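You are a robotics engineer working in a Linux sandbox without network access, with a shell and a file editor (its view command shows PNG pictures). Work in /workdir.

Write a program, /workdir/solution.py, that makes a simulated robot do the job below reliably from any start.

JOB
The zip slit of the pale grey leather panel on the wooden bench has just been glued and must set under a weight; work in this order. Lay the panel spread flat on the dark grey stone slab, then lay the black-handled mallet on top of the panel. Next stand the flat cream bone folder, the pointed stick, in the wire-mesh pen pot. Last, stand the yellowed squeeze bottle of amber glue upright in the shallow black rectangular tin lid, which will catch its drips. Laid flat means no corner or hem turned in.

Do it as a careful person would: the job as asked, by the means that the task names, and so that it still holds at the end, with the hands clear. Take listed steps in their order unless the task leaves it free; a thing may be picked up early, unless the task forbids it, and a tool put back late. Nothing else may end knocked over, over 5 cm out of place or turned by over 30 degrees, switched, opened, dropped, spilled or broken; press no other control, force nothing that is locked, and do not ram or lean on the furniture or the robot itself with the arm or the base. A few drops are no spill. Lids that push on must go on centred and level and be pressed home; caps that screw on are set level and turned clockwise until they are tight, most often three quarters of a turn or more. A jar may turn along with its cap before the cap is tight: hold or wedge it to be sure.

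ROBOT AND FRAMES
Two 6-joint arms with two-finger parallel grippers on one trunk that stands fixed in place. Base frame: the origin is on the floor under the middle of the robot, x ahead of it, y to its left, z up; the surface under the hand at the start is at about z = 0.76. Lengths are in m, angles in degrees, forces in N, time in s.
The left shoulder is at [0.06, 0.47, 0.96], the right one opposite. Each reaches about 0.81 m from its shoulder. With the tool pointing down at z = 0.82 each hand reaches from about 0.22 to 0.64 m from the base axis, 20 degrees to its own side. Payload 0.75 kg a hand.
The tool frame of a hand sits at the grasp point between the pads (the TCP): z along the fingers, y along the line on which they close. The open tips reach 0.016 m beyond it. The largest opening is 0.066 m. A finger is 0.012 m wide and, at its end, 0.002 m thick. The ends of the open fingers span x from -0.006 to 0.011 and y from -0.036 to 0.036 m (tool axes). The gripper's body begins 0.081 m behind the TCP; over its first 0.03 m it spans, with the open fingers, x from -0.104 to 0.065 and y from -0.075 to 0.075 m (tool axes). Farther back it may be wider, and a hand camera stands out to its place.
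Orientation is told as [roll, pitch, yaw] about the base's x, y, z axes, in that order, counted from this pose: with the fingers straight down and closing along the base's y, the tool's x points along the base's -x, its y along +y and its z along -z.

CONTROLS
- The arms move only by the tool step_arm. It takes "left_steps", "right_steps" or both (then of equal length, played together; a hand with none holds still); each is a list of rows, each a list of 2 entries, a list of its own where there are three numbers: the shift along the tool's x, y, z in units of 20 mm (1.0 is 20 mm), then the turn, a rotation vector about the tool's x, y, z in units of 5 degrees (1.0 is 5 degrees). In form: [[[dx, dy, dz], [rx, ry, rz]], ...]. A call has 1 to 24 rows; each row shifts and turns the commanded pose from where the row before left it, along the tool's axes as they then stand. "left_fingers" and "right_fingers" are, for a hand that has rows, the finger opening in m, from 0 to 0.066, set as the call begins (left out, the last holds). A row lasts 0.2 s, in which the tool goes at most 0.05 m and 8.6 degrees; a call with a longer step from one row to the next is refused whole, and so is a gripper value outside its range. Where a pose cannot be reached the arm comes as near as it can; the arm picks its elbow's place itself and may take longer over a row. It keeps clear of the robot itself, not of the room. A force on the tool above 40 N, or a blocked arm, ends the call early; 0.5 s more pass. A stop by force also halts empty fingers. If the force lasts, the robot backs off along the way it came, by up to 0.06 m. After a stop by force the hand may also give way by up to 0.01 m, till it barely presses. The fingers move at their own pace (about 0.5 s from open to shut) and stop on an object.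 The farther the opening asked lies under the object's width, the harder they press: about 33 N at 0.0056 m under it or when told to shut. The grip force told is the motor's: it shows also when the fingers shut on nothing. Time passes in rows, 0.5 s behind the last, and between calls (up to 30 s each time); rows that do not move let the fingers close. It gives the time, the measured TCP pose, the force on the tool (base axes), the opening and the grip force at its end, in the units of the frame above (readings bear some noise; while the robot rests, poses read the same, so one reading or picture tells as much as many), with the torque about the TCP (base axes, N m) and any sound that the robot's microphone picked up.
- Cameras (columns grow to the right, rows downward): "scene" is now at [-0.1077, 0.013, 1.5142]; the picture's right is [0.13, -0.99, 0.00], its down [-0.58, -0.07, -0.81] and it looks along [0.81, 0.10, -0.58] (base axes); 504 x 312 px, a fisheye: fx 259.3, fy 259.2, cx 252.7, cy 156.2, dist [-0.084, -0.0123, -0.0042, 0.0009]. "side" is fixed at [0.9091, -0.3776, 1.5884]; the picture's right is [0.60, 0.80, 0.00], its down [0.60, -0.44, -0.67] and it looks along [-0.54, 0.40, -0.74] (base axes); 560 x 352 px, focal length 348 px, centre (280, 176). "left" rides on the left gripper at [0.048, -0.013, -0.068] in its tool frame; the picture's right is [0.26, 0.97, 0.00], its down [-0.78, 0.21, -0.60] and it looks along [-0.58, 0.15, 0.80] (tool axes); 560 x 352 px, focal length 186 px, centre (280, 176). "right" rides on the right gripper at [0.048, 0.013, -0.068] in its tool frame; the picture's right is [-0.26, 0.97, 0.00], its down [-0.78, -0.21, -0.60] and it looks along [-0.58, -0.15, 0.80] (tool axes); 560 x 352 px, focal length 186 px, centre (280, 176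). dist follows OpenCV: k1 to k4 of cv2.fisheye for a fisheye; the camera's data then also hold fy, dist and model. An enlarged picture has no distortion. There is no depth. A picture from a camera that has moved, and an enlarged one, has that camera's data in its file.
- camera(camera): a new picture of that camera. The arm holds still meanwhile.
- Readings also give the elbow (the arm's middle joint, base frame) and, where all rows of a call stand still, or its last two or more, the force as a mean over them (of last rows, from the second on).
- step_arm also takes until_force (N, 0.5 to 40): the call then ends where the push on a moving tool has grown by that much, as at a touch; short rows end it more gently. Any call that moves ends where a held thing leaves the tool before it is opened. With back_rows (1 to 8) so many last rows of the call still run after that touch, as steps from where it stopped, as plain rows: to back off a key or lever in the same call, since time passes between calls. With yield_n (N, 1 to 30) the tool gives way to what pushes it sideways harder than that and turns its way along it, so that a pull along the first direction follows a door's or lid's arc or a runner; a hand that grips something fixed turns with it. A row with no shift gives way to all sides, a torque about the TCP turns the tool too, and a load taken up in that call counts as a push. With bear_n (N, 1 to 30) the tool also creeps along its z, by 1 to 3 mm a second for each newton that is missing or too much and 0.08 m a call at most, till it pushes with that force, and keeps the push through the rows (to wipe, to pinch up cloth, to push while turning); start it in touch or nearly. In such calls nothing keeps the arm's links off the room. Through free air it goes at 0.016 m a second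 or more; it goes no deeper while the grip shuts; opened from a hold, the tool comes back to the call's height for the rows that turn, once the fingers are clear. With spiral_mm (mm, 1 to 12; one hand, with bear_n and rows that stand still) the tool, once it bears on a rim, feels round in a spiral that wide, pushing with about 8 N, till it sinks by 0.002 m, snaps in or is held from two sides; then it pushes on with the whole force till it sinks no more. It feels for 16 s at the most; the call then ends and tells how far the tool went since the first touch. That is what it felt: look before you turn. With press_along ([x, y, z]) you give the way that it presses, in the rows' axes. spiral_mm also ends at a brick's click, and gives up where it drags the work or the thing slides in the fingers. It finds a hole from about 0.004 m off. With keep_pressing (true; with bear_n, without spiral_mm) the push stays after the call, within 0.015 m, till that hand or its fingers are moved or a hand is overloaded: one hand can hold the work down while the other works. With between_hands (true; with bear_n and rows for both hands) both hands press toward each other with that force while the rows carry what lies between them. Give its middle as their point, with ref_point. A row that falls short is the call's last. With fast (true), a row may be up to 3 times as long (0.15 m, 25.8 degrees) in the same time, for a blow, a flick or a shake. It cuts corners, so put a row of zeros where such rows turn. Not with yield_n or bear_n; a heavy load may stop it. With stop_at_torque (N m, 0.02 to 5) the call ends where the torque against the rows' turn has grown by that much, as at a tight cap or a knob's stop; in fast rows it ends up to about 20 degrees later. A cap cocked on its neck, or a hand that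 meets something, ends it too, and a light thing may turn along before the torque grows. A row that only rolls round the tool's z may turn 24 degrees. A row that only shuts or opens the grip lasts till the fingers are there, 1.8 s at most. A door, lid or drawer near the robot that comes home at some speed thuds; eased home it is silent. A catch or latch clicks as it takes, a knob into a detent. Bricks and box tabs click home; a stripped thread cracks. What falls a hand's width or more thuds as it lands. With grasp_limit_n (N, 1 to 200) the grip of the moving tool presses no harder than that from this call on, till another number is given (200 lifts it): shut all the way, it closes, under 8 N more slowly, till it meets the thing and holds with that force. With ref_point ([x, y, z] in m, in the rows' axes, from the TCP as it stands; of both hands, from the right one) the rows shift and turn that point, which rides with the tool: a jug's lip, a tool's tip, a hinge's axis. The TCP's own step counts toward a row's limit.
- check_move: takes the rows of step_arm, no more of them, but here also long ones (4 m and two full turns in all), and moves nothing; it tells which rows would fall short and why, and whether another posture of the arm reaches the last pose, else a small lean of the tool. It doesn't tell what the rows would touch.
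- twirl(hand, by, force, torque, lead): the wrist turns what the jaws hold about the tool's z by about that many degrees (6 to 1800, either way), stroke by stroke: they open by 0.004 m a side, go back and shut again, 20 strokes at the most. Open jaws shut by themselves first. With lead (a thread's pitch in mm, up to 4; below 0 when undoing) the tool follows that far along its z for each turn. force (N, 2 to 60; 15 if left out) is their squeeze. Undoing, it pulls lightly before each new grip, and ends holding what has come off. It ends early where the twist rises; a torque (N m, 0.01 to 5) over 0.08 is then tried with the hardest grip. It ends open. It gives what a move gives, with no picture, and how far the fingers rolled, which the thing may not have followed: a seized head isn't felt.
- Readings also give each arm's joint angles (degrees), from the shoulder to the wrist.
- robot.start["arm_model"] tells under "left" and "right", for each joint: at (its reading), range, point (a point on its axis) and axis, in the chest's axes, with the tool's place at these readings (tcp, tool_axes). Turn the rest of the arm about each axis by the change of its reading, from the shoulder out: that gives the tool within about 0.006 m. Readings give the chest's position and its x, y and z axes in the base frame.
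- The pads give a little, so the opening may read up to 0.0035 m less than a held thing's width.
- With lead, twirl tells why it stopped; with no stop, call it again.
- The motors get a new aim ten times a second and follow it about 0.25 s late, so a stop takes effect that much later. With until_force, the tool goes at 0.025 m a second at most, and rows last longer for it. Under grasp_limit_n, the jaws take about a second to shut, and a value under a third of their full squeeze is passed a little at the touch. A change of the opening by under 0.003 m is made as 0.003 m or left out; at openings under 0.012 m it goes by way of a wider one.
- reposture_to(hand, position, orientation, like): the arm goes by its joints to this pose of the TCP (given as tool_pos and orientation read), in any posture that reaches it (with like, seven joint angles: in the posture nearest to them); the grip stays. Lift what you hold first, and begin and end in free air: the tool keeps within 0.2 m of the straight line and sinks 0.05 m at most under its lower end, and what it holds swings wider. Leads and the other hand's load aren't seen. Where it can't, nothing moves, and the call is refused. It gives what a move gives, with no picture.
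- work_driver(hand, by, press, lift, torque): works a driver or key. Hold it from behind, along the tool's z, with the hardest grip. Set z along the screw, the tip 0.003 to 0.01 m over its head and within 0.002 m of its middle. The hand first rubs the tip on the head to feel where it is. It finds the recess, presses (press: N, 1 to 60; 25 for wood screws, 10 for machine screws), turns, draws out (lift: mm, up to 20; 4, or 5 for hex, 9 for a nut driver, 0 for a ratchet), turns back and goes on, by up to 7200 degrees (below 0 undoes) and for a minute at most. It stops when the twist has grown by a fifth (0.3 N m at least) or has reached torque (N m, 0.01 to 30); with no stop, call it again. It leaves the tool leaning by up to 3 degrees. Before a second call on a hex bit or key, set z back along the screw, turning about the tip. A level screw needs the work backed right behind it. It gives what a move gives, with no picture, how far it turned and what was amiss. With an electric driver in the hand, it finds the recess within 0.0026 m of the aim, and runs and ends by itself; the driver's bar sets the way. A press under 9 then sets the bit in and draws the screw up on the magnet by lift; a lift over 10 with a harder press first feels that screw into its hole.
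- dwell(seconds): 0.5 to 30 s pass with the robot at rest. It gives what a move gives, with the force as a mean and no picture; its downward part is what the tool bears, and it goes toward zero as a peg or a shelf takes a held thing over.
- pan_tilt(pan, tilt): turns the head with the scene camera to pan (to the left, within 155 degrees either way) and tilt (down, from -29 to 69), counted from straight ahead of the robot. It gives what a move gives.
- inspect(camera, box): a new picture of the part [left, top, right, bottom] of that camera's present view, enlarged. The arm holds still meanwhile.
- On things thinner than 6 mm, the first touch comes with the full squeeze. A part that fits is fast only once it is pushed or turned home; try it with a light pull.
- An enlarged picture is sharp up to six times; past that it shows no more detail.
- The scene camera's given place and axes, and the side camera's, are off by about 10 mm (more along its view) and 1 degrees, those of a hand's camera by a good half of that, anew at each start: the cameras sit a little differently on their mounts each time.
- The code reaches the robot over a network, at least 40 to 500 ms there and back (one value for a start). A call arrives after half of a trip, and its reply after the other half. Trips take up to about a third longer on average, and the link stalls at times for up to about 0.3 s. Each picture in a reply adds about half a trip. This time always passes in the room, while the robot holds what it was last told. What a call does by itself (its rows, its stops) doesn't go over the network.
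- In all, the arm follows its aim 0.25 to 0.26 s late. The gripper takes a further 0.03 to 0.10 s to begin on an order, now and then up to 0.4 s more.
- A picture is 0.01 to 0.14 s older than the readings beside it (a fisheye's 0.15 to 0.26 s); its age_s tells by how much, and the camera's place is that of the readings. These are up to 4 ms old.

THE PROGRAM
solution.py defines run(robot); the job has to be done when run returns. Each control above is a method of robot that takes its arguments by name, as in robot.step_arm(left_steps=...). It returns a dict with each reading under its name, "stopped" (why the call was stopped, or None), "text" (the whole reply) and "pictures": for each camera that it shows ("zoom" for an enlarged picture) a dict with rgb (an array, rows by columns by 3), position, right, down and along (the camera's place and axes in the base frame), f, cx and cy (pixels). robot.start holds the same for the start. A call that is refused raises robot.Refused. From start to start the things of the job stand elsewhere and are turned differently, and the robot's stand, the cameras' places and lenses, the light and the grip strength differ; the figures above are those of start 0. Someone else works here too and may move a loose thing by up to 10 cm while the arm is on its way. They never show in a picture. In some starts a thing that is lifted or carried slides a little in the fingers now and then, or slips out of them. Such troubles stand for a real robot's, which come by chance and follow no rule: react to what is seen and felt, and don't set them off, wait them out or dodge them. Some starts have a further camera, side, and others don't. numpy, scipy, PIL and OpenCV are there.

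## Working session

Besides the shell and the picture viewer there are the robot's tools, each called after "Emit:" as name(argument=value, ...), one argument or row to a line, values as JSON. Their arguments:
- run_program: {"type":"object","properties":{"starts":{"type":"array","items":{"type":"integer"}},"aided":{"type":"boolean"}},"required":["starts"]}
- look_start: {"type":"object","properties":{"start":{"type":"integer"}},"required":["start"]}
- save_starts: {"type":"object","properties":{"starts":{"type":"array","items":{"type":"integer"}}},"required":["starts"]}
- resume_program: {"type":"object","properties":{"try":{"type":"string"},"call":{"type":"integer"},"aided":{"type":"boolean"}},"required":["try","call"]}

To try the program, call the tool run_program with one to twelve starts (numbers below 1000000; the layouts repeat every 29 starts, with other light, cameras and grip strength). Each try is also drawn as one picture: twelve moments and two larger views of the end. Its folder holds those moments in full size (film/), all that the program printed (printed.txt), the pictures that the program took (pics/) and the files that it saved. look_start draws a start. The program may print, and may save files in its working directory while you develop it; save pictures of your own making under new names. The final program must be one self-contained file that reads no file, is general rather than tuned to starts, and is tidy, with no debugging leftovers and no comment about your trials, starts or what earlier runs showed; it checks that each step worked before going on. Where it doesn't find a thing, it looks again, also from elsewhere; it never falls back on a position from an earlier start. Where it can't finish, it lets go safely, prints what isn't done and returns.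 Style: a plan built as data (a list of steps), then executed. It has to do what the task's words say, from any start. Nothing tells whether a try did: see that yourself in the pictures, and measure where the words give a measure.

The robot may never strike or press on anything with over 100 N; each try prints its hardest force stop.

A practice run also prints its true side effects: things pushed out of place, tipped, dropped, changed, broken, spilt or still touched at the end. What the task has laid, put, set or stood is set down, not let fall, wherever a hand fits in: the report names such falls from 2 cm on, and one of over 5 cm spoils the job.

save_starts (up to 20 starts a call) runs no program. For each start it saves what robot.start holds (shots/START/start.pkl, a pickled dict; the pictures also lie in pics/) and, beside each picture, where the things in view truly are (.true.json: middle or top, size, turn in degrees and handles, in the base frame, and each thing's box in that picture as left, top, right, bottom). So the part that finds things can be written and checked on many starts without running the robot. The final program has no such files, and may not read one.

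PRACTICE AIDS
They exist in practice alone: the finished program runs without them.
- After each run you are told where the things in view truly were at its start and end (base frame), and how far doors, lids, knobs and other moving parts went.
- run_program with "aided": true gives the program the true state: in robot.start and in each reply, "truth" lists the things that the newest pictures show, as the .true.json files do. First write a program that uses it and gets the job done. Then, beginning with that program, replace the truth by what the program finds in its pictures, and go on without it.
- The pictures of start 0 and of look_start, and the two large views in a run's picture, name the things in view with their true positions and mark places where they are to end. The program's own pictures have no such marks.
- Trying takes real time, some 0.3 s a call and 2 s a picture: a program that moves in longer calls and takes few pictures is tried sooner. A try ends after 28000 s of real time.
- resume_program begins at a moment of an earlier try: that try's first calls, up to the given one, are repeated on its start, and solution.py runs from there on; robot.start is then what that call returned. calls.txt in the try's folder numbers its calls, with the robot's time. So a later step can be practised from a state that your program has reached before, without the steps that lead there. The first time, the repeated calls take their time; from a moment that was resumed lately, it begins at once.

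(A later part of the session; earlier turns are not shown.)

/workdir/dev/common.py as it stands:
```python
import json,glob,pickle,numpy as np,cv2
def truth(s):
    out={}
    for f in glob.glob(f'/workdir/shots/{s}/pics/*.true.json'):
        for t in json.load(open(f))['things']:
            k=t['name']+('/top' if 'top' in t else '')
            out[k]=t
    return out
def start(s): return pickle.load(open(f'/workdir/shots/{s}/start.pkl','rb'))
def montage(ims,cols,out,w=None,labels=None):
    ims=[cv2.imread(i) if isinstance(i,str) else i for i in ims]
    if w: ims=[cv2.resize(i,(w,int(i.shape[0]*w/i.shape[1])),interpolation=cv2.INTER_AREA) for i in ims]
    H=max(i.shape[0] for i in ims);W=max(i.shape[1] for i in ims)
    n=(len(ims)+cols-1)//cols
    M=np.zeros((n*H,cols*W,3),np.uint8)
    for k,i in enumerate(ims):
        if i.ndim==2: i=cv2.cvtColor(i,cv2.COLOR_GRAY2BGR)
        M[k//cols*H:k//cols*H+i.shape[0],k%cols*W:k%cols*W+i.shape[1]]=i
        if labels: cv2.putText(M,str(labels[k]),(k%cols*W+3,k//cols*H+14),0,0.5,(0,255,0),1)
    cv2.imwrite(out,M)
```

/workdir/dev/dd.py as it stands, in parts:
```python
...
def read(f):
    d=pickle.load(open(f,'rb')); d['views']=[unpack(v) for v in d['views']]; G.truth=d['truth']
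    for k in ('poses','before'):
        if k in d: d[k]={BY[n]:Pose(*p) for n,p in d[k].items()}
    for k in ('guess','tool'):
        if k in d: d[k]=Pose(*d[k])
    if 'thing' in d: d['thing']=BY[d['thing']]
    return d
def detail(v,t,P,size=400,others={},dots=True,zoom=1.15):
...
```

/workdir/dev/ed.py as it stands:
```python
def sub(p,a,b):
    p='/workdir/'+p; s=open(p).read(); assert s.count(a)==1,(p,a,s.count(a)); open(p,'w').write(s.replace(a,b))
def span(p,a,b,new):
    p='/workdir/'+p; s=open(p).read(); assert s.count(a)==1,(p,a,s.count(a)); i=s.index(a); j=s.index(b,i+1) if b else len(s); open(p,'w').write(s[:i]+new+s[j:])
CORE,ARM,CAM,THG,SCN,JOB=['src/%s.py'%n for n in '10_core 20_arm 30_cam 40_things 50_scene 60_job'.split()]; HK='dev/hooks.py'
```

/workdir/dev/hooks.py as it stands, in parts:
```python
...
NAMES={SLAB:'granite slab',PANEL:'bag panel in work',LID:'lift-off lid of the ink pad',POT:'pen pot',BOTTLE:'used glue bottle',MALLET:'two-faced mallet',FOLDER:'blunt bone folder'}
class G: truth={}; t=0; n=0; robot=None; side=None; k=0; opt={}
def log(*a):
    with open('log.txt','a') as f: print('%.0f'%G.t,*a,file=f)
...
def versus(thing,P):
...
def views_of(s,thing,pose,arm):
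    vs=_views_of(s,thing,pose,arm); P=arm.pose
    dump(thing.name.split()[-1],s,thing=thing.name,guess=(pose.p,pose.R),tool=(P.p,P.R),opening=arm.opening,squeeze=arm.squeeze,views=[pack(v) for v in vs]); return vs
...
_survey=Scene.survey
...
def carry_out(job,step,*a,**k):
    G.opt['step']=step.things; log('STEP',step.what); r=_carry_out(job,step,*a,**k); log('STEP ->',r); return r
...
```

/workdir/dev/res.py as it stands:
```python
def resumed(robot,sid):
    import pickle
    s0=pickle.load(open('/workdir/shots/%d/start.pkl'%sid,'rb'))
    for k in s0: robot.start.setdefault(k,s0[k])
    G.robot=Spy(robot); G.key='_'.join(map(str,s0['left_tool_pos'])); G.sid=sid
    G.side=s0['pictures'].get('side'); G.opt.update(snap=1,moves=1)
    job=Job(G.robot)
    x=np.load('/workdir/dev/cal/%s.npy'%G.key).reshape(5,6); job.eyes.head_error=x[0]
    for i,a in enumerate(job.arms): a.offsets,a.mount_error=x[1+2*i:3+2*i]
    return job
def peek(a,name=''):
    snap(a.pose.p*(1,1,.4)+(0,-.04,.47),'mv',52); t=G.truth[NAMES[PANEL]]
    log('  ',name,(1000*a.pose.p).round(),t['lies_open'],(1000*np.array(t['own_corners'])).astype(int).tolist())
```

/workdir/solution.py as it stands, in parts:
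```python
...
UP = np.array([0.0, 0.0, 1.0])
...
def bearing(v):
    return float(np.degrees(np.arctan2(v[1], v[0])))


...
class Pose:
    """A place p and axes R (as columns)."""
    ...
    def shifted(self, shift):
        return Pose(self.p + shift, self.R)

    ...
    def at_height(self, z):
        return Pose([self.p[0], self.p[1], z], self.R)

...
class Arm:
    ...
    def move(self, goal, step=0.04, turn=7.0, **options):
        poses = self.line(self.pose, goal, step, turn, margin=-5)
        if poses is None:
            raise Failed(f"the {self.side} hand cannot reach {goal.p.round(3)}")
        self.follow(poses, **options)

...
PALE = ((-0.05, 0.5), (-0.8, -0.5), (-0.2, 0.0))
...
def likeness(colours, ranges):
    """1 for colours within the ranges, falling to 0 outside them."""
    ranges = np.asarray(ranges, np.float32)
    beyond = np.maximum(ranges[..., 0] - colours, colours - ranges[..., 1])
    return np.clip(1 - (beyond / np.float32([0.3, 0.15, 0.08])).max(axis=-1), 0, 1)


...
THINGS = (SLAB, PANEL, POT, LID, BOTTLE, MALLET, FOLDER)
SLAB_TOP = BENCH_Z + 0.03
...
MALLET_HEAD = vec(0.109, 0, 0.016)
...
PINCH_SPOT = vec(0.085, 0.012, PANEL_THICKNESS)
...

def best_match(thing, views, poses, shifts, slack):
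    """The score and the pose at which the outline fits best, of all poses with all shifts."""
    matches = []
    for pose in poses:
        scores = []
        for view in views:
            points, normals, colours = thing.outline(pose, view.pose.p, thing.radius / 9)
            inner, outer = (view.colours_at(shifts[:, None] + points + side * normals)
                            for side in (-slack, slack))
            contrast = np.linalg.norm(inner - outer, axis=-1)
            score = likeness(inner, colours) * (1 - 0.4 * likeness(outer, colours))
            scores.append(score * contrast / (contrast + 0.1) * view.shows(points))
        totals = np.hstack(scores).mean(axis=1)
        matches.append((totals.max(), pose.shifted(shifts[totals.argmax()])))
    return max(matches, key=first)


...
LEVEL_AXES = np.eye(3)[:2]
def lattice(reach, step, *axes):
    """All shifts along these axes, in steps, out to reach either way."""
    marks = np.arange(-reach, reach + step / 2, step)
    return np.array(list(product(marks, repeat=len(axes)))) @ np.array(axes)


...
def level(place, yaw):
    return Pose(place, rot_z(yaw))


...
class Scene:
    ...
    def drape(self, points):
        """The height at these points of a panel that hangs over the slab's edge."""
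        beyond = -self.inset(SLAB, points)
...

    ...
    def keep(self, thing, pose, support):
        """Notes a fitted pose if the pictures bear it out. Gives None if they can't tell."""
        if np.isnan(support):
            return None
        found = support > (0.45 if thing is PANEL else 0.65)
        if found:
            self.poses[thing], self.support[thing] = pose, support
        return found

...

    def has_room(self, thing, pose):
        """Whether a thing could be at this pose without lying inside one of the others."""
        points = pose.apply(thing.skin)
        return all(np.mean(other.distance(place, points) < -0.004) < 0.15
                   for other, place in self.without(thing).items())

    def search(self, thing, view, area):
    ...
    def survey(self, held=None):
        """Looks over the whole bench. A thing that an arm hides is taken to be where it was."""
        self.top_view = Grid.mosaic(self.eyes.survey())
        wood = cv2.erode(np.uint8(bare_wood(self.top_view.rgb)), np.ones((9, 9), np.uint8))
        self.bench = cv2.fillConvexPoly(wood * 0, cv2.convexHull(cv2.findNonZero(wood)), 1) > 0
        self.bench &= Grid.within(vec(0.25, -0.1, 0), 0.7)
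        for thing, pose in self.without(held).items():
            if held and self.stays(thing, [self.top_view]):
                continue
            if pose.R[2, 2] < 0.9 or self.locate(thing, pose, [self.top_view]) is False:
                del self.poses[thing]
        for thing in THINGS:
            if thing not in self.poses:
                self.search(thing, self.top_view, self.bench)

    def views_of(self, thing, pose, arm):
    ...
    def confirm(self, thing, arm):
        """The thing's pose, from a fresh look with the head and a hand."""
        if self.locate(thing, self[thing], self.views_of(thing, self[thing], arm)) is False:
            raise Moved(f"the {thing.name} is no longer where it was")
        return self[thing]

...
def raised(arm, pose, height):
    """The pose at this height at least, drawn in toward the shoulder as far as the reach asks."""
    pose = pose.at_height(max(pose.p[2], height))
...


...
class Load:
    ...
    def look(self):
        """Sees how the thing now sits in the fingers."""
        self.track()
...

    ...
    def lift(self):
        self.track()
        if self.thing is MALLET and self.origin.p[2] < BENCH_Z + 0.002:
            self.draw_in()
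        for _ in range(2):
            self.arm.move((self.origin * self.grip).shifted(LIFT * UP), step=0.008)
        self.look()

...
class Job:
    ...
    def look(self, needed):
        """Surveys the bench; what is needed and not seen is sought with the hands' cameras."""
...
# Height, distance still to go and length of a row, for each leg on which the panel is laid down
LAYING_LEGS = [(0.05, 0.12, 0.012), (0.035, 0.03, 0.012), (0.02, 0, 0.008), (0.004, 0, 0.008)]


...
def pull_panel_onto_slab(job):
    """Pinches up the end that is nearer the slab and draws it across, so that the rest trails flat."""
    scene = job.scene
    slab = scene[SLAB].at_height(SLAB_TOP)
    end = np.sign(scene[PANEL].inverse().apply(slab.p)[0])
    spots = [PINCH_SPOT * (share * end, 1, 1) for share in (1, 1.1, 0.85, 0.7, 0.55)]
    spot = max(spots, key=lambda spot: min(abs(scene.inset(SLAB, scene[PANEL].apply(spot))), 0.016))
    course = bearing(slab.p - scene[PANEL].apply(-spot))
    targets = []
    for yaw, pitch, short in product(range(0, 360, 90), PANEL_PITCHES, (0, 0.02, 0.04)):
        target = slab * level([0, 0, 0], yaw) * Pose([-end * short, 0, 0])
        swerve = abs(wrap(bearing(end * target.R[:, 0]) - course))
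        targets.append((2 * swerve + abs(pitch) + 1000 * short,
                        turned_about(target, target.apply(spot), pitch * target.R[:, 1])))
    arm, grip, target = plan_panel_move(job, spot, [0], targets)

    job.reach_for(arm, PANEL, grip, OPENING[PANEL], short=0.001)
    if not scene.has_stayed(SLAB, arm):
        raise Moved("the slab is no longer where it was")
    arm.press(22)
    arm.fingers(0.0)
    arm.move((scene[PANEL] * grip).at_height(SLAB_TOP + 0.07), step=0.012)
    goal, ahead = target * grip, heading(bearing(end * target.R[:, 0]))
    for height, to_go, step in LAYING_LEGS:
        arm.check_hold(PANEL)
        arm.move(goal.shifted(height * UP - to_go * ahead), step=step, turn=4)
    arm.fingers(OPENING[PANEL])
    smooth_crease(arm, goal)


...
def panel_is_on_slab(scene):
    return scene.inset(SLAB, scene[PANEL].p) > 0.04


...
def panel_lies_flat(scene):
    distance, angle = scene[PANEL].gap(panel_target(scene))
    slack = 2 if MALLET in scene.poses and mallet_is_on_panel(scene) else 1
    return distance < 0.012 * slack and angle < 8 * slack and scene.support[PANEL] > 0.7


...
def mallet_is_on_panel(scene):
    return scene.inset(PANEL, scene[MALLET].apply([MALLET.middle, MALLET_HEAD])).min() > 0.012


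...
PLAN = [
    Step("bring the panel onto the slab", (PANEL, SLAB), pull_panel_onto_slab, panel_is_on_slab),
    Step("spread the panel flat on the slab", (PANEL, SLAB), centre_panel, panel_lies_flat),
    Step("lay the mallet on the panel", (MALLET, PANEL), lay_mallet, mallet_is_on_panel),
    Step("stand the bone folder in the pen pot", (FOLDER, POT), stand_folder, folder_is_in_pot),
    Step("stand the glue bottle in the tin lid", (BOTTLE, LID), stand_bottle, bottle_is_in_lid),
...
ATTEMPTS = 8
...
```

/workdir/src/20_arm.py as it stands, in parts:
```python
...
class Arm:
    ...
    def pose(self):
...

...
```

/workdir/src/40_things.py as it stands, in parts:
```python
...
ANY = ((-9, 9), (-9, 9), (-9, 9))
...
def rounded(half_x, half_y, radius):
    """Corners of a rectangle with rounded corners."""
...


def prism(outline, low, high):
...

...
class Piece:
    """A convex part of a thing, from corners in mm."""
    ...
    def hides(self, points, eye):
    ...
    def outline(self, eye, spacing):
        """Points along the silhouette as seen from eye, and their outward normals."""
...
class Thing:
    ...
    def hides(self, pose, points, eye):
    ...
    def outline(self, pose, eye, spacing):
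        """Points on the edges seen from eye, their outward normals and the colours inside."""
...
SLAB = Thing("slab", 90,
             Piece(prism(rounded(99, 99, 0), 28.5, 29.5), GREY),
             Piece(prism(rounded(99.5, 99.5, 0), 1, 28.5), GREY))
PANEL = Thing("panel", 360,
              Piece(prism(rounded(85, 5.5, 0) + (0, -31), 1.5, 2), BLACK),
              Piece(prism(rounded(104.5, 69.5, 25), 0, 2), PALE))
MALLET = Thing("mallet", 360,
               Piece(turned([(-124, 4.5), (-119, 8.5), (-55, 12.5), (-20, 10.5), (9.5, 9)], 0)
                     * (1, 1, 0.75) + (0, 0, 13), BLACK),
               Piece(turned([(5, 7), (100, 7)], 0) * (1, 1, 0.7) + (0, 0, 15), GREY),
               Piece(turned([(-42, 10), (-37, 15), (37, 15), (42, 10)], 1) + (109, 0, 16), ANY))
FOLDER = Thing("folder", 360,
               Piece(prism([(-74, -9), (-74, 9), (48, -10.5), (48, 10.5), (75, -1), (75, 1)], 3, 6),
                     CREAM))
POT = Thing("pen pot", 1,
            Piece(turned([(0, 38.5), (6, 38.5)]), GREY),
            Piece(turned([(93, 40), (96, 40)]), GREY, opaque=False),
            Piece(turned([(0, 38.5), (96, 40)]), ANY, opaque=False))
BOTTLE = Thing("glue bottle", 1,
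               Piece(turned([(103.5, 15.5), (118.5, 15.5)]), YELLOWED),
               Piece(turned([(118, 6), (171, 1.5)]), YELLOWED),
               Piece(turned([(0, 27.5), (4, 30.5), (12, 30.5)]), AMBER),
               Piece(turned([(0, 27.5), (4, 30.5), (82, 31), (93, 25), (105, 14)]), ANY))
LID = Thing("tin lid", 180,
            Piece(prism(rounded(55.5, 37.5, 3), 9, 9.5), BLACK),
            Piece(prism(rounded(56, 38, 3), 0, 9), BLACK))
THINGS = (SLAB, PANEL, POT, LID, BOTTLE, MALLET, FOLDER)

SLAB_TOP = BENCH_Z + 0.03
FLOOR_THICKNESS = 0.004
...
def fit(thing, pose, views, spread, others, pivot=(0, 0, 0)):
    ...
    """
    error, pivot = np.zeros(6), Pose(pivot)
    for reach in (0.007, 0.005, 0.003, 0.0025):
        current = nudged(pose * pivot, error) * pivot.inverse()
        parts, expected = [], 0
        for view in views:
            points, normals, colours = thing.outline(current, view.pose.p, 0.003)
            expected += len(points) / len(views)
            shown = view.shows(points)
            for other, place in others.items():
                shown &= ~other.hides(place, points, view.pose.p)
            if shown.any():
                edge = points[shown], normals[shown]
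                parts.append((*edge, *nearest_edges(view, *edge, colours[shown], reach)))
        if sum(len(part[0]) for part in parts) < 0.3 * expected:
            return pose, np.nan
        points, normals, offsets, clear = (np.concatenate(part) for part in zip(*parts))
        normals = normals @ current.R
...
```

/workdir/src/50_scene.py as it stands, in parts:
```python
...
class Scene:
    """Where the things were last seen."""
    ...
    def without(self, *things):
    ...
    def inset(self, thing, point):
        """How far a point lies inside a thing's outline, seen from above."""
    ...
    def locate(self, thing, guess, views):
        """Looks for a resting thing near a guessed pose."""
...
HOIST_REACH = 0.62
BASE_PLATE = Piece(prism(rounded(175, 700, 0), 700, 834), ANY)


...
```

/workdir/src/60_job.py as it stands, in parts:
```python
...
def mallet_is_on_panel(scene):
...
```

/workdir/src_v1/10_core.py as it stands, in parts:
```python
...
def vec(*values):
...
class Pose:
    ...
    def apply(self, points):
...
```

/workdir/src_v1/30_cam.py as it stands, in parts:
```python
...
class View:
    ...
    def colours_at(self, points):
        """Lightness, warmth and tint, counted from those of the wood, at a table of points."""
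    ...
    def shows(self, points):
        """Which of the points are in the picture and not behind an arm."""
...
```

```bash
cd /workdir && cat runs/026_start0/log.txt | cut -c1-170; python - <<'E'
exec(open('dev/common.py').read())
montage(sorted(glob.glob('runs/026_start0/s*_mv.png'))[:12],4,'dev/v.png',w=380)
E
```

```text
53    lift [247. -37. 879.] 0.77 [[230, -26, 821], [181, -162, 764], [311, -182, 763], [297, -14, 823]]
56    0.06 [288.  82. 869.] 0.79 [[273, 94, 810], [200, -41, 764], [326, -79, 762], [338, 99, 810]]
59    0.035 [287. 169. 844.] 0.9 [[264, 181, 791], [223, 3, 789], [355, -5, 784], [342, 185, 791]]
61    0.02 [283. 201. 828.] 0.95 [[250, 216, 790], [230, 28, 791], [362, 28, 791], [344, 219, 791]]
62    0.004 [283. 201. 813.] 0.98 [[244, 216, 791], [230, 26, 791], [363, 27, 791], [348, 219, 791]]
65    0.1 [283. 171. 905.] 0.78 [[269, 184, 847], [196, 54, 794], [323, 17, 790], [336, 188, 850]]
68    0.17 [291. 102. 979.] 0.6 [[276, 115, 921], [197, 18, 850], [323, -9, 825], [347, 118, 929]]
70    0.21 [ 296.   10. 1016.] 0.66 [[281, 23, 958], [211, -82, 885], [337, -117, 875], [351, 27, 965]]
76    0.16 [293.  51. 966.] 0.51 [[279, 65, 908], [202, -18, 829], [330, -37, 803], [351, 69, 922]]
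78    0.1 [288. 109. 909.] 0.67 [[275, 123, 852], [200, 8, 787], [329, -12, 764], [346, 127, 863]]
80    0.035 [286. 169. 845.] 0.9 [[265, 182, 791], [214, 6, 790], [345, -7, 783], [340, 183, 792]]
82    0.02 [283. 201. 827.] 0.94 [[249, 217, 790], [222, 29, 791], [354, 25, 791], [343, 217, 791]]
84    0.004 [283. 201. 814.] 0.97 [[245, 218, 791], [225, 28, 791], [357, 25, 791], [347, 217, 791]]
```

View /workdir/dev/v.png

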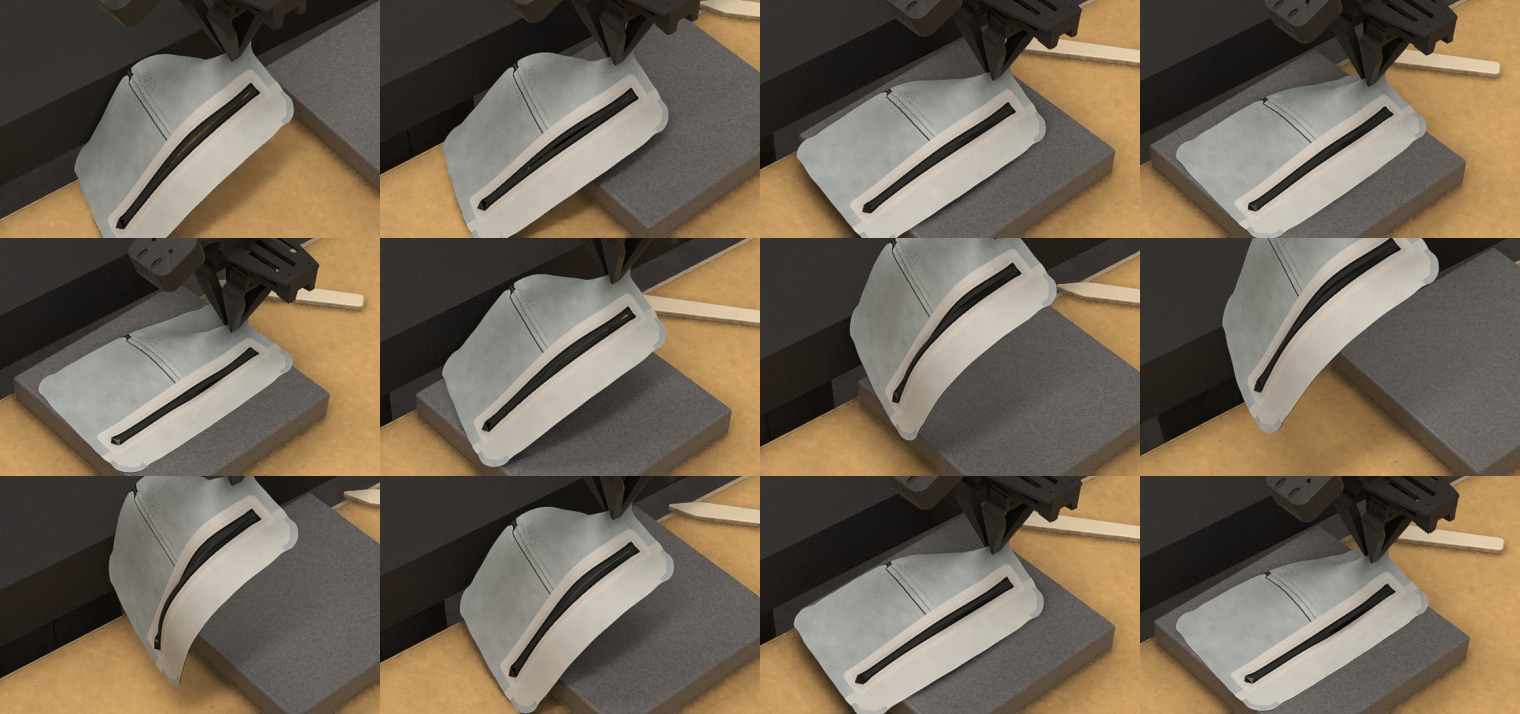

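```bash
cd /workdir && cp -r src src_v2 && python - <<'E'
exec(open('dev/ed.py').read())
# base plate hides things
sub(SCN,'BASE_PLATE = Piece(prism(rounded(175, 700, 0), 700, 834), ANY)\n','')
sub(THG,'THINGS = (SLAB, PANEL, POT, LID, BOTTLE, MALLET, FOLDER)\n','THINGS = (SLAB, PANEL, POT, LID, BOTTLE, MALLET, FOLDER)\nBASE_PLATE = Piece(prism(rounded(175, 700, 0), 700, 834), ANY)\n')
sub(THG,'''            shown = view.shows(points)
''','''            shown = view.shows(points) & ~BASE_PLATE.hides(points, view.pose.p)
''')
E
cat > dev/psup.py <<'E'
exec(open('/workdir/dev/dd.py').read())
out=[]
for f in sorted(glob.glob('/workdir/runs/02[01]_*/d*_panel.pkl')+glob.glob('/workdir/runs/02[01]_*/d*_survey.pkl')):
    d=read(f)
    if PANEL not in d['poses']: continue
    s=Scene([],None); s.poses=dict(d['poses']); res=[]
    s.keep=lambda t,p,sup: res.append((p,sup))
    s.locate(PANEL,s[PANEL],d['views']); p,sup=res[0]; t=G.truth[NAMES[PANEL]]; z=np.array(t['own_corners'])[:,2]
    kind='folded' if t['lies_open']<0.9 else 'draped' if np.ptp(z)>0.015 else 'flat'
    out.append((kind,len(d['views']),round(sup,2),f[14:]))
for k in ('flat','draped','folded'):
    for n in (1,2):
        o=sorted((x for x in out if x[:2]==(k,n) and x[2]==x[2]),key=lambda x:x[2]); v=[x[2] for x in o]
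        if v: print(k,n,len(v),np.percentile(v,[0,5,25,50,100]).round(2).tolist(),[x[2:] for x in o[:3]])
E
python dev/psup.py
```

```text
flat 1 150 [0.81, 0.85, 0.88, 0.91, 1.0] [(0.81, '021_start1/d041_survey.pkl'), (0.83, '021_start2/d037_survey.pkl'), (0.84, '021_start2/d044_survey.pkl')]
flat 2 122 [0.74, 0.8, 0.88, 0.92, 0.99] [(0.74, '020_start13/d013_panel.pkl'), (0.77, '020_start13/d012_panel.pkl'), (0.77, '021_start10/d005_panel.pkl')]
draped 1 10 [0.66, 0.66, 0.7, 0.72, 0.73] [(0.66, '020_start8/d009_survey.pkl'), (0.67, '020_start21/d009_survey.pkl'), (0.7, '020_start21/d014_survey.pkl')]
draped 2 34 [0.57, 0.58, 0.66, 0.68, 0.74] [(0.57, '020_start21/d013_panel.pkl'), (0.58, '020_start21/d012_panel.pkl'), (0.58, '020_start21/d018_panel.pkl')]
folded 1 6 [0.51, 0.51, 0.51, 0.52, 0.52] [(0.51, '021_start0/d009_survey.pkl'), (0.51, '021_start0/d012_survey.pkl'), (0.52, '021_start0/d007_survey.pkl')]
folded 2 9 [0.44, 0.44, 0.45, 0.48, 0.56] [(0.44, '021_start0/d016_panel.pkl'), (0.44, '021_start0/d023_panel.pkl'), (0.45, '021_start0/d008_panel.pkl')]
```

```bash
cd /workdir && cat > dev/prim.py <<'E'
exec(open('/workdir/dev/dd.py').read())
out=[];ims=[]
for f in sorted(glob.glob('/workdir/runs/02[01]_*/d*_survey.pkl')+glob.glob('/workdir/runs/018_*/d*_survey.pkl')):
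    d=read(f)
    if PANEL not in d['poses']: continue
    s=Scene([],None); s.poses=dict(d['poses']); v=d['views'][0]
    if s.inset(SLAB,s[PANEL].p)<0.04: continue
    pts,n=PANEL.pieces[1].outline(vec(0,0,9),0.004); pts=s[PANEL].apply(pts-0.005*n)
    sh=v.shows(pts)&~BASE_PLATE.hides(pts,v.pose.p)
    for o,pl in s.without(PANEL).items(): sh&=~o.hides(pl,pts,v.pose.p)
    c=v.colours_at(pts[None])[0]; e=np.linalg.norm(c-np.median(c[sh],axis=0),axis=1)*sh
    m=mallet_is_on_panel(s) if MALLET in s.poses else False
    sl=np.median(v.colours_at(s[SLAB].apply(prism(rounded(92,92,0),30,30))[None])[0],axis=0)
    def run(th): return int(np.convolve(np.tile(e>th,2),np.ones(10),'valid').max())
    out.append((m,run(.2),run(.3),round(float(np.linalg.norm(sl-np.median(c[sh],axis=0))),2),f[14:-11],G.truth[NAMES[PANEL]]['lies_open']))
for m in (0,1):
    o=sorted([x for x in out if x[0]==m],reverse=True); print(len(o),'slab contrast',sorted(x[3] for x in o)[:5]); print([x[1:3] for x in o]); print(o[:9])
E
python dev/prim.py
```

```text
73 slab contrast [1.55, 1.56, 1.7, 1.7, 1.71]
[(10, 10), (10, 10), (10, 10), (10, 10), (10, 10), (10, 10), (10, 10), (10, 10), (10, 10), (4, 3), (4, 3), (4, 3), (4, 3), (4, 3), (4, 3), (4, 3), (4, 3), (4, 3), (4, 2), (3, 3), (3, 2), (3, 2), (3, 2), (3, 2), (3, 2), (3, 1), (3, 1), (3, 1), (3, 1), (3, 1), (3, 1), (3, 1), (3, 1), (2, 2), (2, 2), (2, 2), (2, 2), (2, 2), (2, 2), (2, 2), (2, 1), (2, 1), (2, 1), (2, 1), (2, 1), (2, 1), (2, 1), (2, 1), (2, 1), (2, 1), (2, 1), (2, 1), (2, 1), (2, 1), (1, 1), (1, 1), (1, 1), (1, 1), (1, 1), (1, 1), (1, 1), (1, 1), (1, 1), (1, 1), (1, 1), (1, 1), (1, 1), (1, 1), (1, 1), (1, 1), (1, 1), (1, 1), (1, 1)]
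[(np.False_, 10, 10, 3.16, '020_start13/d023', 1.0), (np.False_, 10, 10, 3.05, '021_start1/d012', 1.0), (np.False_, 10, 10, 3.05, '021_start0/d024', 0.68), (np.False_, 10, 10, 3.05, '021_start0/d019', 0.68), (np.False_, 10, 10, 3.05, '021_start0/d014', 0.68), (np.False_, 10, 10, 3.05, '021_start0/d012', 0.68), (np.False_, 10, 10, 3.05, '021_start0/d009', 0.68), (np.False_, 10, 10, 3.05, '021_start0/d007', 0.68), (np.False_, 10, 10, 3.05, '018_start14/d015', 1.0)]
124 slab contrast [1.46, 1.54, 1.55, 1.55, 1.55]
[(10, 10), (10, 10), (10, 9), (10, 9), (10, 9), (10, 9), (10, 9), (10, 9), (10, 9), (10, 2), (7, 6), (6, 6), (6, 6), (6, 6), (6, 6), (6, 5), (6, 5), (6, 5), (6, 5), (6, 5), (6, 5), (6, 5), (6, 5), (6, 5), (6, 5), (6, 5), (6, 5), (6, 5), (6, 5), (6, 5), (6, 5), (6, 5), (6, 4), (6, 4), (6, 4), (6, 4), (6, 4), (6, 4), (5, 4), (5, 4), (5, 4), (5, 4), (5, 4), (5, 4), (5, 4), (5, 4), (5, 4), (5, 4), (5, 3), (5, 3), (4, 4), (4, 4), (4, 4), (4, 4), (4, 4), (4, 4), (4, 4), (4, 4), (4, 4), (4, 4), (4, 4), (4, 4), (4, 4), (4, 3), (4, 3), (4, 3), (4, 3), (3, 3), (3, 3), (3, 3), (3, 3), (3, 3), (3, 3), (3, 3), (3, 3), (3, 3), (3, 3), (3, 3), (3, 3), (3, 3), (3, 3), (3, 3), (3, 3), (3, 3), (3, 3), (3, 3), (3, 3), (3, 3), (3, 3), (3, 3), (3, 3), (3, 3), (3, 3), (3, 3), (3, 3), (3, 3), (3, 3), (3, 3), (3, 3), (3, 3), (3, 3), (3, 3), (3, 3), (3, 3), (3, 2), (3, 2), (3, 2), (3, 2), (3, 2), (3, 2), (3, 2), (3, 2), (3, 2), (3, 2), (3, 2), (3, 2), (3, 2), (3, 2), (3, 2), (3, 2), (3, 2), (3, 2), (2, 2), (2, 2)]
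[(np.True_, 10, 10, 3.16, '020_start13/d065', 1.0), (np.True_, 10, 10, 3.16, '020_start13/d056', 1.0), (np.True_, 10, 9, 3.16, '020_start13/d090', 1.0), (np.True_, 10, 9, 3.16, '020_start13/d079', 1.0), (np.True_, 10, 9, 3.16, '020_start13/d069', 1.0), (np.True_, 10, 9, 3.16, '020_start13/d058', 1.0), (np.True_, 10, 9, 3.16, '020_start13/d049', 1.0), (np.True_, 10, 9, 3.14, '020_start13/d076', 1.0), (np.True_, 10, 9, 3.07, '020_start13/d086', 1.0)]
```

```bash
cd /workdir && python - <<'E'
exec(open('dev/dd.py').read())
ims=[]
for n in ('020_start13/d023','021_start1/d012','018_start14/d015','020_start13/d065'):
    d=read('runs/%s_survey.pkl'%n); ims.append(detail(d['views'][0],PANEL,d['poses'][PANEL],others=d['poses'],zoom=1.25)); print(versus(PANEL,d['poses'][PANEL]))
montage(ims,4,'dev/v.png')
E
```

```text
err [ -0.3 -20.6  -0. ] 0.8 top 0.8 open 1.0 cz [793 791 791 791]
err [-7.2 -8.  -0. ] 1.0 top 0.798 open 1.0 cz [791 791 791 791]
err [ -3.1 -16.7  -0. ] 0.8 top 0.799 open 1.0 cz [791 791 791 791]
err [ 0.2 -0.5 -0. ] 0.9 top 0.797 open 1.0 cz [797 791 791 791]
```

View /workdir/dev/v.png

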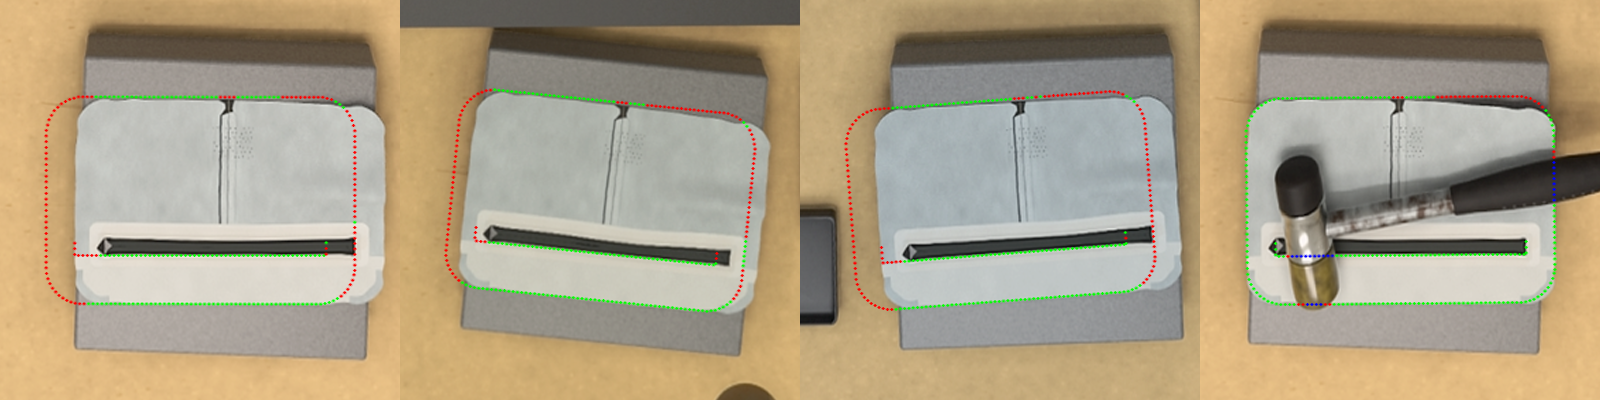

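```bash
cd /workdir && python - <<'E'
exec(open('dev/ed.py').read())
sub(THG,'''            shown = view.shows(points) & ~BASE_PLATE.hides(points, view.pose.p)
            for other, place in others.items():
                shown &= ~other.hides(place, points, view.pose.p)
''','''            shown = in_sight(view, points, others)
''')
sub(THG,'''def best_match(thing, views''','''def in_sight(view, points, others):
    """Which of the points neither the robot nor the other things hide."""
    shown = view.shows(points) & ~BASE_PLATE.hides(points, view.pose.p)
    for thing, pose in others.items():
        shown &= ~thing.hides(pose, points, view.pose.p)
    return shown


def best_match(thing, views''')
sub(SCN,'''        found = support > (0.45 if thing is PANEL else 0.65)
''','''        before = self.support[thing] if thing in self.poses else 1
        found = support > np.clip(0.78 * before, 0.5, 0.64)
''')
sub(SCN,'''    def has_room(self''','''    def locate_folded(self):
        """Takes the largest broad pale patch around the slab for a panel that has lost its shape."""
        places = self[SLAB].p + lattice(0.3, 0.002, *LEVEL_AXES).reshape(301, 301, 3)
        places[..., 2] = self.drape(places)
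        pale = np.uint8(likeness(self.top_view.colours_at(places), PALE) > 0.9)
        broad = cv2.morphologyEx(cv2.medianBlur(pale, 9), cv2.MORPH_OPEN,
                                 cv2.getStructuringElement(cv2.MORPH_ELLIPSE, (23, 23)))
        count, labels = cv2.connectedComponents(broad)
        if count > 1:
            spots = max((places[labels == label] for label in range(1, count)), key=len)
            middle = spots.mean(axis=0)
            along = np.linalg.eigh(np.cov(spots[:, :2].T))[1][:, 1]
            pose = level(middle, bearing(along)) * Pose([0, -PINCH_SPOT[1], 0])
            self.poses[PANEL], self.support[PANEL] = pose.at_height(spots[:, 2].max()), 0

    def face_shows_all_round(self):
        """Whether the panel's face is seen all along its rim, with no corner or hem turned in."""
        rim, normals = PANEL.pieces[-1].outline(9 * UP, 0.004)
        points = self[PANEL].apply(rim - 0.005 * normals)
        colours = self.top_view.colours_at(points[None])[0]
        odd = np.linalg.norm(colours - np.median(colours, axis=0), axis=1) > 0.3
        odd &= in_sight(self.top_view, points, self.without(PANEL))
        return self.support[PANEL] > 0 and np.convolve(np.tile(odd, 2), np.ones(10)).max() < 8

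    def has_room(self''')
sub(SCN,'''            if pose.R[2, 2] < 0.9 or self.locate(thing, pose, [self.top_view]) is False:
                del self.poses[thing]
        for thing in THINGS:
            if thing not in self.poses:
                self.search(thing, self.top_view, self.bench)
''','''            doubtful = pose.R[2, 2] < 0.9 or not self.support[thing]
            if doubtful or self.locate(thing, pose, [self.top_view]) is False:
                del self.poses[thing]
        for thing in THINGS:
            if thing not in self.poses:
                self.search(thing, self.top_view, self.bench)
        if SLAB in self.poses and PANEL not in self.poses:
            self.locate_folded()
''')
sub(SCN,'''        if self.locate(thing, self[thing], self.views_of(thing, self[thing], arm)) is False:
            raise''','''        pose = self[thing]
        if self.support[thing] and self.locate(thing, pose, self.views_of(thing, pose, arm)) is False:
            raise''')
sub(JOB,'''LAYING_LEGS = [(0.05, 0.12, 0.012), (0.035, 0.03, 0.012), (0.02, 0, 0.008), (0.004, 0, 0.008)]
''','''LAYING_LEGS = [(0.065, 0.12, 0.012), (0.035, 0.03, 0.012), (0.02, 0, 0.008), (0.004, 0, 0.008)]
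UNFOLDING_LEGS = [(0.2, 0.12, 0.015), (0.16, 0.16, 0.015), (0.1, 0.1, 0.012), *LAYING_LEGS[1:]]
''')
sub(JOB,'''    arm.move((scene[PANEL] * grip).at_height(SLAB_TOP + 0.07), step=0.012)
''','''    for _ in range(2):
        arm.move((scene[PANEL] * grip).at_height(SLAB_TOP + 0.09), step=0.012)
''')
sub(JOB,'''    for height, to_go, step in LAYING_LEGS:
''','''    hang_free = scene.inset(SLAB, scene[PANEL].p) > 0 or not scene.support[PANEL]
    for height, to_go, step in UNFOLDING_LEGS if hang_free else LAYING_LEGS:
''')
sub(JOB,'''        arm.move(goal.shifted(height * UP - to_go * ahead), step=step, turn=4)
''','''        arm.move(raised(arm, goal.shifted(height * UP - to_go * ahead), 0), step=step, turn=4)
''')
sub(JOB,'''    return scene.inset(SLAB, scene[PANEL].p) > 0.04
''','''    open_out = mallet_is_on_panel(scene) or scene.face_shows_all_round()
    return open_out and scene.inset(SLAB, scene[PANEL].p) > 0.04
''')
sub(JOB,'''    slack = 2 if MALLET in scene.poses and mallet_is_on_panel(scene) else 1
    return distance < 0.012 * slack and angle < 8 * slack and scene.support[PANEL] > 0.7
''','''    slack = 2 if mallet_is_on_panel(scene) else 1
    return distance < 0.012 * slack and angle < 8 * slack and panel_is_on_slab(scene)
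''')
sub(JOB,'''    return scene.inset(PANEL, scene[MALLET].apply([MALLET.middle, MALLET_HEAD])).min() > 0.012
''','''    return (MALLET in scene.poses
            and scene.inset(PANEL, scene[MALLET].apply([MALLET.middle, MALLET_HEAD])).min() > 0.012)
''')
E
cat > dev/t3.py <<'E'
def run(robot):
    job=resumed(robot,0); G.opt['snap']=2
    job.look((SLAB,PANEL)); log(job.scene[PANEL].p*1000,bearing(job.scene[PANEL].R[:,0]))
    global ATTEMPTS; ATTEMPTS=3
    for s in PLAN[:2]: carry_out(job,s)
E
cat src/*.py dev/hooks.py dev/res.py dev/t3.py > solution.py
```

```text
(no output)
```

Emit:
resume_program(
  try="021_start0",
  call=52,
  aided=true,
)

```text
start 0: the program ran to its end; ended at 215 s after 124 calls; force stops 0; side effects: none; picture: runs/027_start0/film.png
truly, at the start (base frame, m): bag panel in work middle [0.28, -0.117, 0.761], its own corners [[0.191, -0.034, 0.761], [0.222, -0.223, 0.762], [0.353, -0.202, 0.761], [0.322, -0.013, 0.761]], 100% lying open; granite slab top [0.301, 0.117, 0.789], turned -86.0 degrees; two-faced mallet middle [0.694, 0.076, 0.772], turned 67.0 degrees; blunt bone folder middle [0.251, 0.302, 0.763], turned -138.0 degrees; pen pot top [0.446, 0.379, 0.764], turned 83.0 degrees; used glue bottle middle [0.645, 0.251, 0.819], turned 134.0 degrees; ink pad lid top [0.535, -0.123, 0.764], turned -34.0 degrees; pen pot middle [0.446, 0.379, 0.809], turned 83.0 degrees; nozzle cap of the used glue bottle middle [0.645, 0.251, 0.898], turned 134.0 degrees; granite slab middle [0.301, 0.117, 0.775], turned -86.0 degrees; pad of work tickets middle [0.63, 0.385, 0.763], turned -84.0 degrees; pencil middle [0.58, 0.56, 0.764], turned -80.0 degrees; rubber stamp middle [0.67, 0.56, 0.799], turned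 -85.0 degrees; lift-off lid of the ink pad middle [0.535, -0.123, 0.765], turned -34.0 degrees; ink pad middle [0.754, 0.56, 0.767], turned -90.0 degrees
truly, at the end (base frame, m): bag panel in work middle [0.31, 0.122, 0.791], its own corners [[0.232, 0.213, 0.792], [0.242, 0.021, 0.791], [0.374, 0.031, 0.791], [0.358, 0.222, 0.791]], 100% lying open; granite slab top [0.301, 0.117, 0.789], turned -86.0 degrees; two-faced mallet middle [0.694, 0.076, 0.772], turned 67.0 degrees; blunt bone folder middle [0.251, 0.302, 0.763], turned -138.0 degrees; pen pot top [0.446, 0.379, 0.764], turned 83.0 degrees; used glue bottle middle [0.645, 0.251, 0.819], turned 134.0 degrees; ink pad lid top [0.535, -0.123, 0.764], turned -34.0 degrees; lid of the glue pot middle [0.36, -0.65, 0.818], turned -90.0 degrees; glue brush middle [0.335, -0.576, 0.765], turned -87.0 degrees; glue pot middle [0.36, -0.65, 0.791], turned -90.0 degrees; pen pot middle [0.446, 0.379, 0.809], turned 83.0 degrees; nozzle cap of the new glue bottle middle [0.5, -0.65, 0.898], turned -70.0 degrees; steel star stamp middle [0.33, -0.719, 0.767], turned -90.0 degrees; new glue bottle middle [0.5, -0.65, 0.819], turned -70.0 degrees; crepe rubber block middle [0.54, -0.57, 0.769], turned -70.0 degrees; pencil middle [0.58, 0.56, 0.764], turned -80.0 degrees
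```

```bash
cd /workdir && grep -v " mv " runs/027_start0/log.txt | cut -c1-150 | head -40; python - <<'E'
exec(open('dev/common.py').read())
montage(sorted(glob.glob('runs/027_start0/s*.png'))[:12],4,'dev/v.png',w=380)
E
```

```text
76   fit#1 slab 1  0.83 [301. 117. 760.] 4 
76   fit#2 panel 1  0.52 [265. 107. 790.] -75 err [-36.1  -6.   -8. ] -163.8 top 0.822 open 0.68 cz [791 803 790 791]
76   fit#4 tin lid 1  0.82 [ 536. -124.  760.] 146 
76 survey d1 missing [] cpu 9
76 [303.2 113.4 790. ] 104.82618385619261
76 STEP bring the panel onto the slab
96   fit#8 slab 2 held 0.84 [301. 117. 760.] 4 err [-0.4 -0.2  0.3] -0.2 tilt 0/0
109   fingers l [271.6 191.4 809.1] F[-6.  9. 24.] w40.0 -> l [273.2 189.2 809.3] F[-3.  4. 23.] w7.6
129   fingers l [284.5 200.6 815.2] F[ 1. -3.  6.] w1.6 -> l [283.6 200.3 814.3] F[ 1. -2. -0.] w39.6
132   fingers l [281.4 201.8 829.7] F[  0.   2. -10.] w39.6 -> l [281.1 201.8 831. ] F[-1.  0. -8.] w3.2
143   fit#9 slab 1  0.89 [301. 117. 760.] 4 err [-0.3 -0.3  0.3] -0.2 tilt 0/0
143   fit#11 tin lid 1  0.84 [ 536. -124.  760.] 146 err [ 1.  -1.1 -0.2] 0.2 tilt 0/0
143   fit#15 panel 1  0.84 [282. 121. 790.] 77 err [-4.5  1.6 -1. ] 1.4 top 0.8 open 1.0 cz [792 791 791 791]
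143 survey d14 missing [] cpu 3
151   fit#16 panel 2  0.85 [281. 120. 790.] 77 err [-4.8  1.  -1. ] 1.4 top 0.8 open 1.0 cz [792 791 791 791]
153   fit#17 panel 2  0.84 [281. 120. 790.] 77 err [-4.9  0.8 -1. ] 1.3 top 0.8 open 1.0 cz [792 791 791 791]
155   fit#18 panel 2  0.83 [281. 120. 790.] 77 err [-4.9  0.4 -1. ] 1.2 top 0.8 open 1.0 cz [792 791 791 791]
157   fit#19 panel 2  0.81 [281. 120. 790.] 77 err [-4.9  0.1 -1. ] 1.3 top 0.8 open 1.0 cz [792 791 791 791]
161   fit#20 slab 2 held 0.91 [301. 117. 760.] 4 err [-0.3 -0.5  0.3] -0.2 tilt 0/0
177   fingers l [288.1 190.1 808.4] F[-6.  8. 18.] w39.6 -> l [288.8 188.7 808.4] F[-4.  4. 18.] w3.2
195   fingers l [285.  188.3 814.5] F[ 2. -3.  6.] w2.4 -> l [284.1 187.9 814.2] F[-1.  0. -1.] w39.6
198   fingers l [284.4 188.7 829.4] F[-1.  2. -9.] w39.6 -> l [285.2 187.6 831.4] F[ 5. -5. -6.] w4.8
213   fit#21 slab 1  0.95 [301. 116. 760.] 4 err [-0.2 -0.6  0.3] -0.2 tilt 0/0
213   fit#23 tin lid 1  0.81 [ 536. -124.  760.] 146 err [ 1.  -1.2 -0.2] 0.3 tilt 0/0
213   fit#27 panel 1  0.89 [300. 121. 790.] 95 err [-4.1 -0.3  0. ] 0.7 top 0.798 open 1.0 cz [792 791 791 791]
213 survey d23 missing [] cpu 2
213 STEP -> True
213 STEP spread the panel flat on the slab
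213 STEP -> True
```

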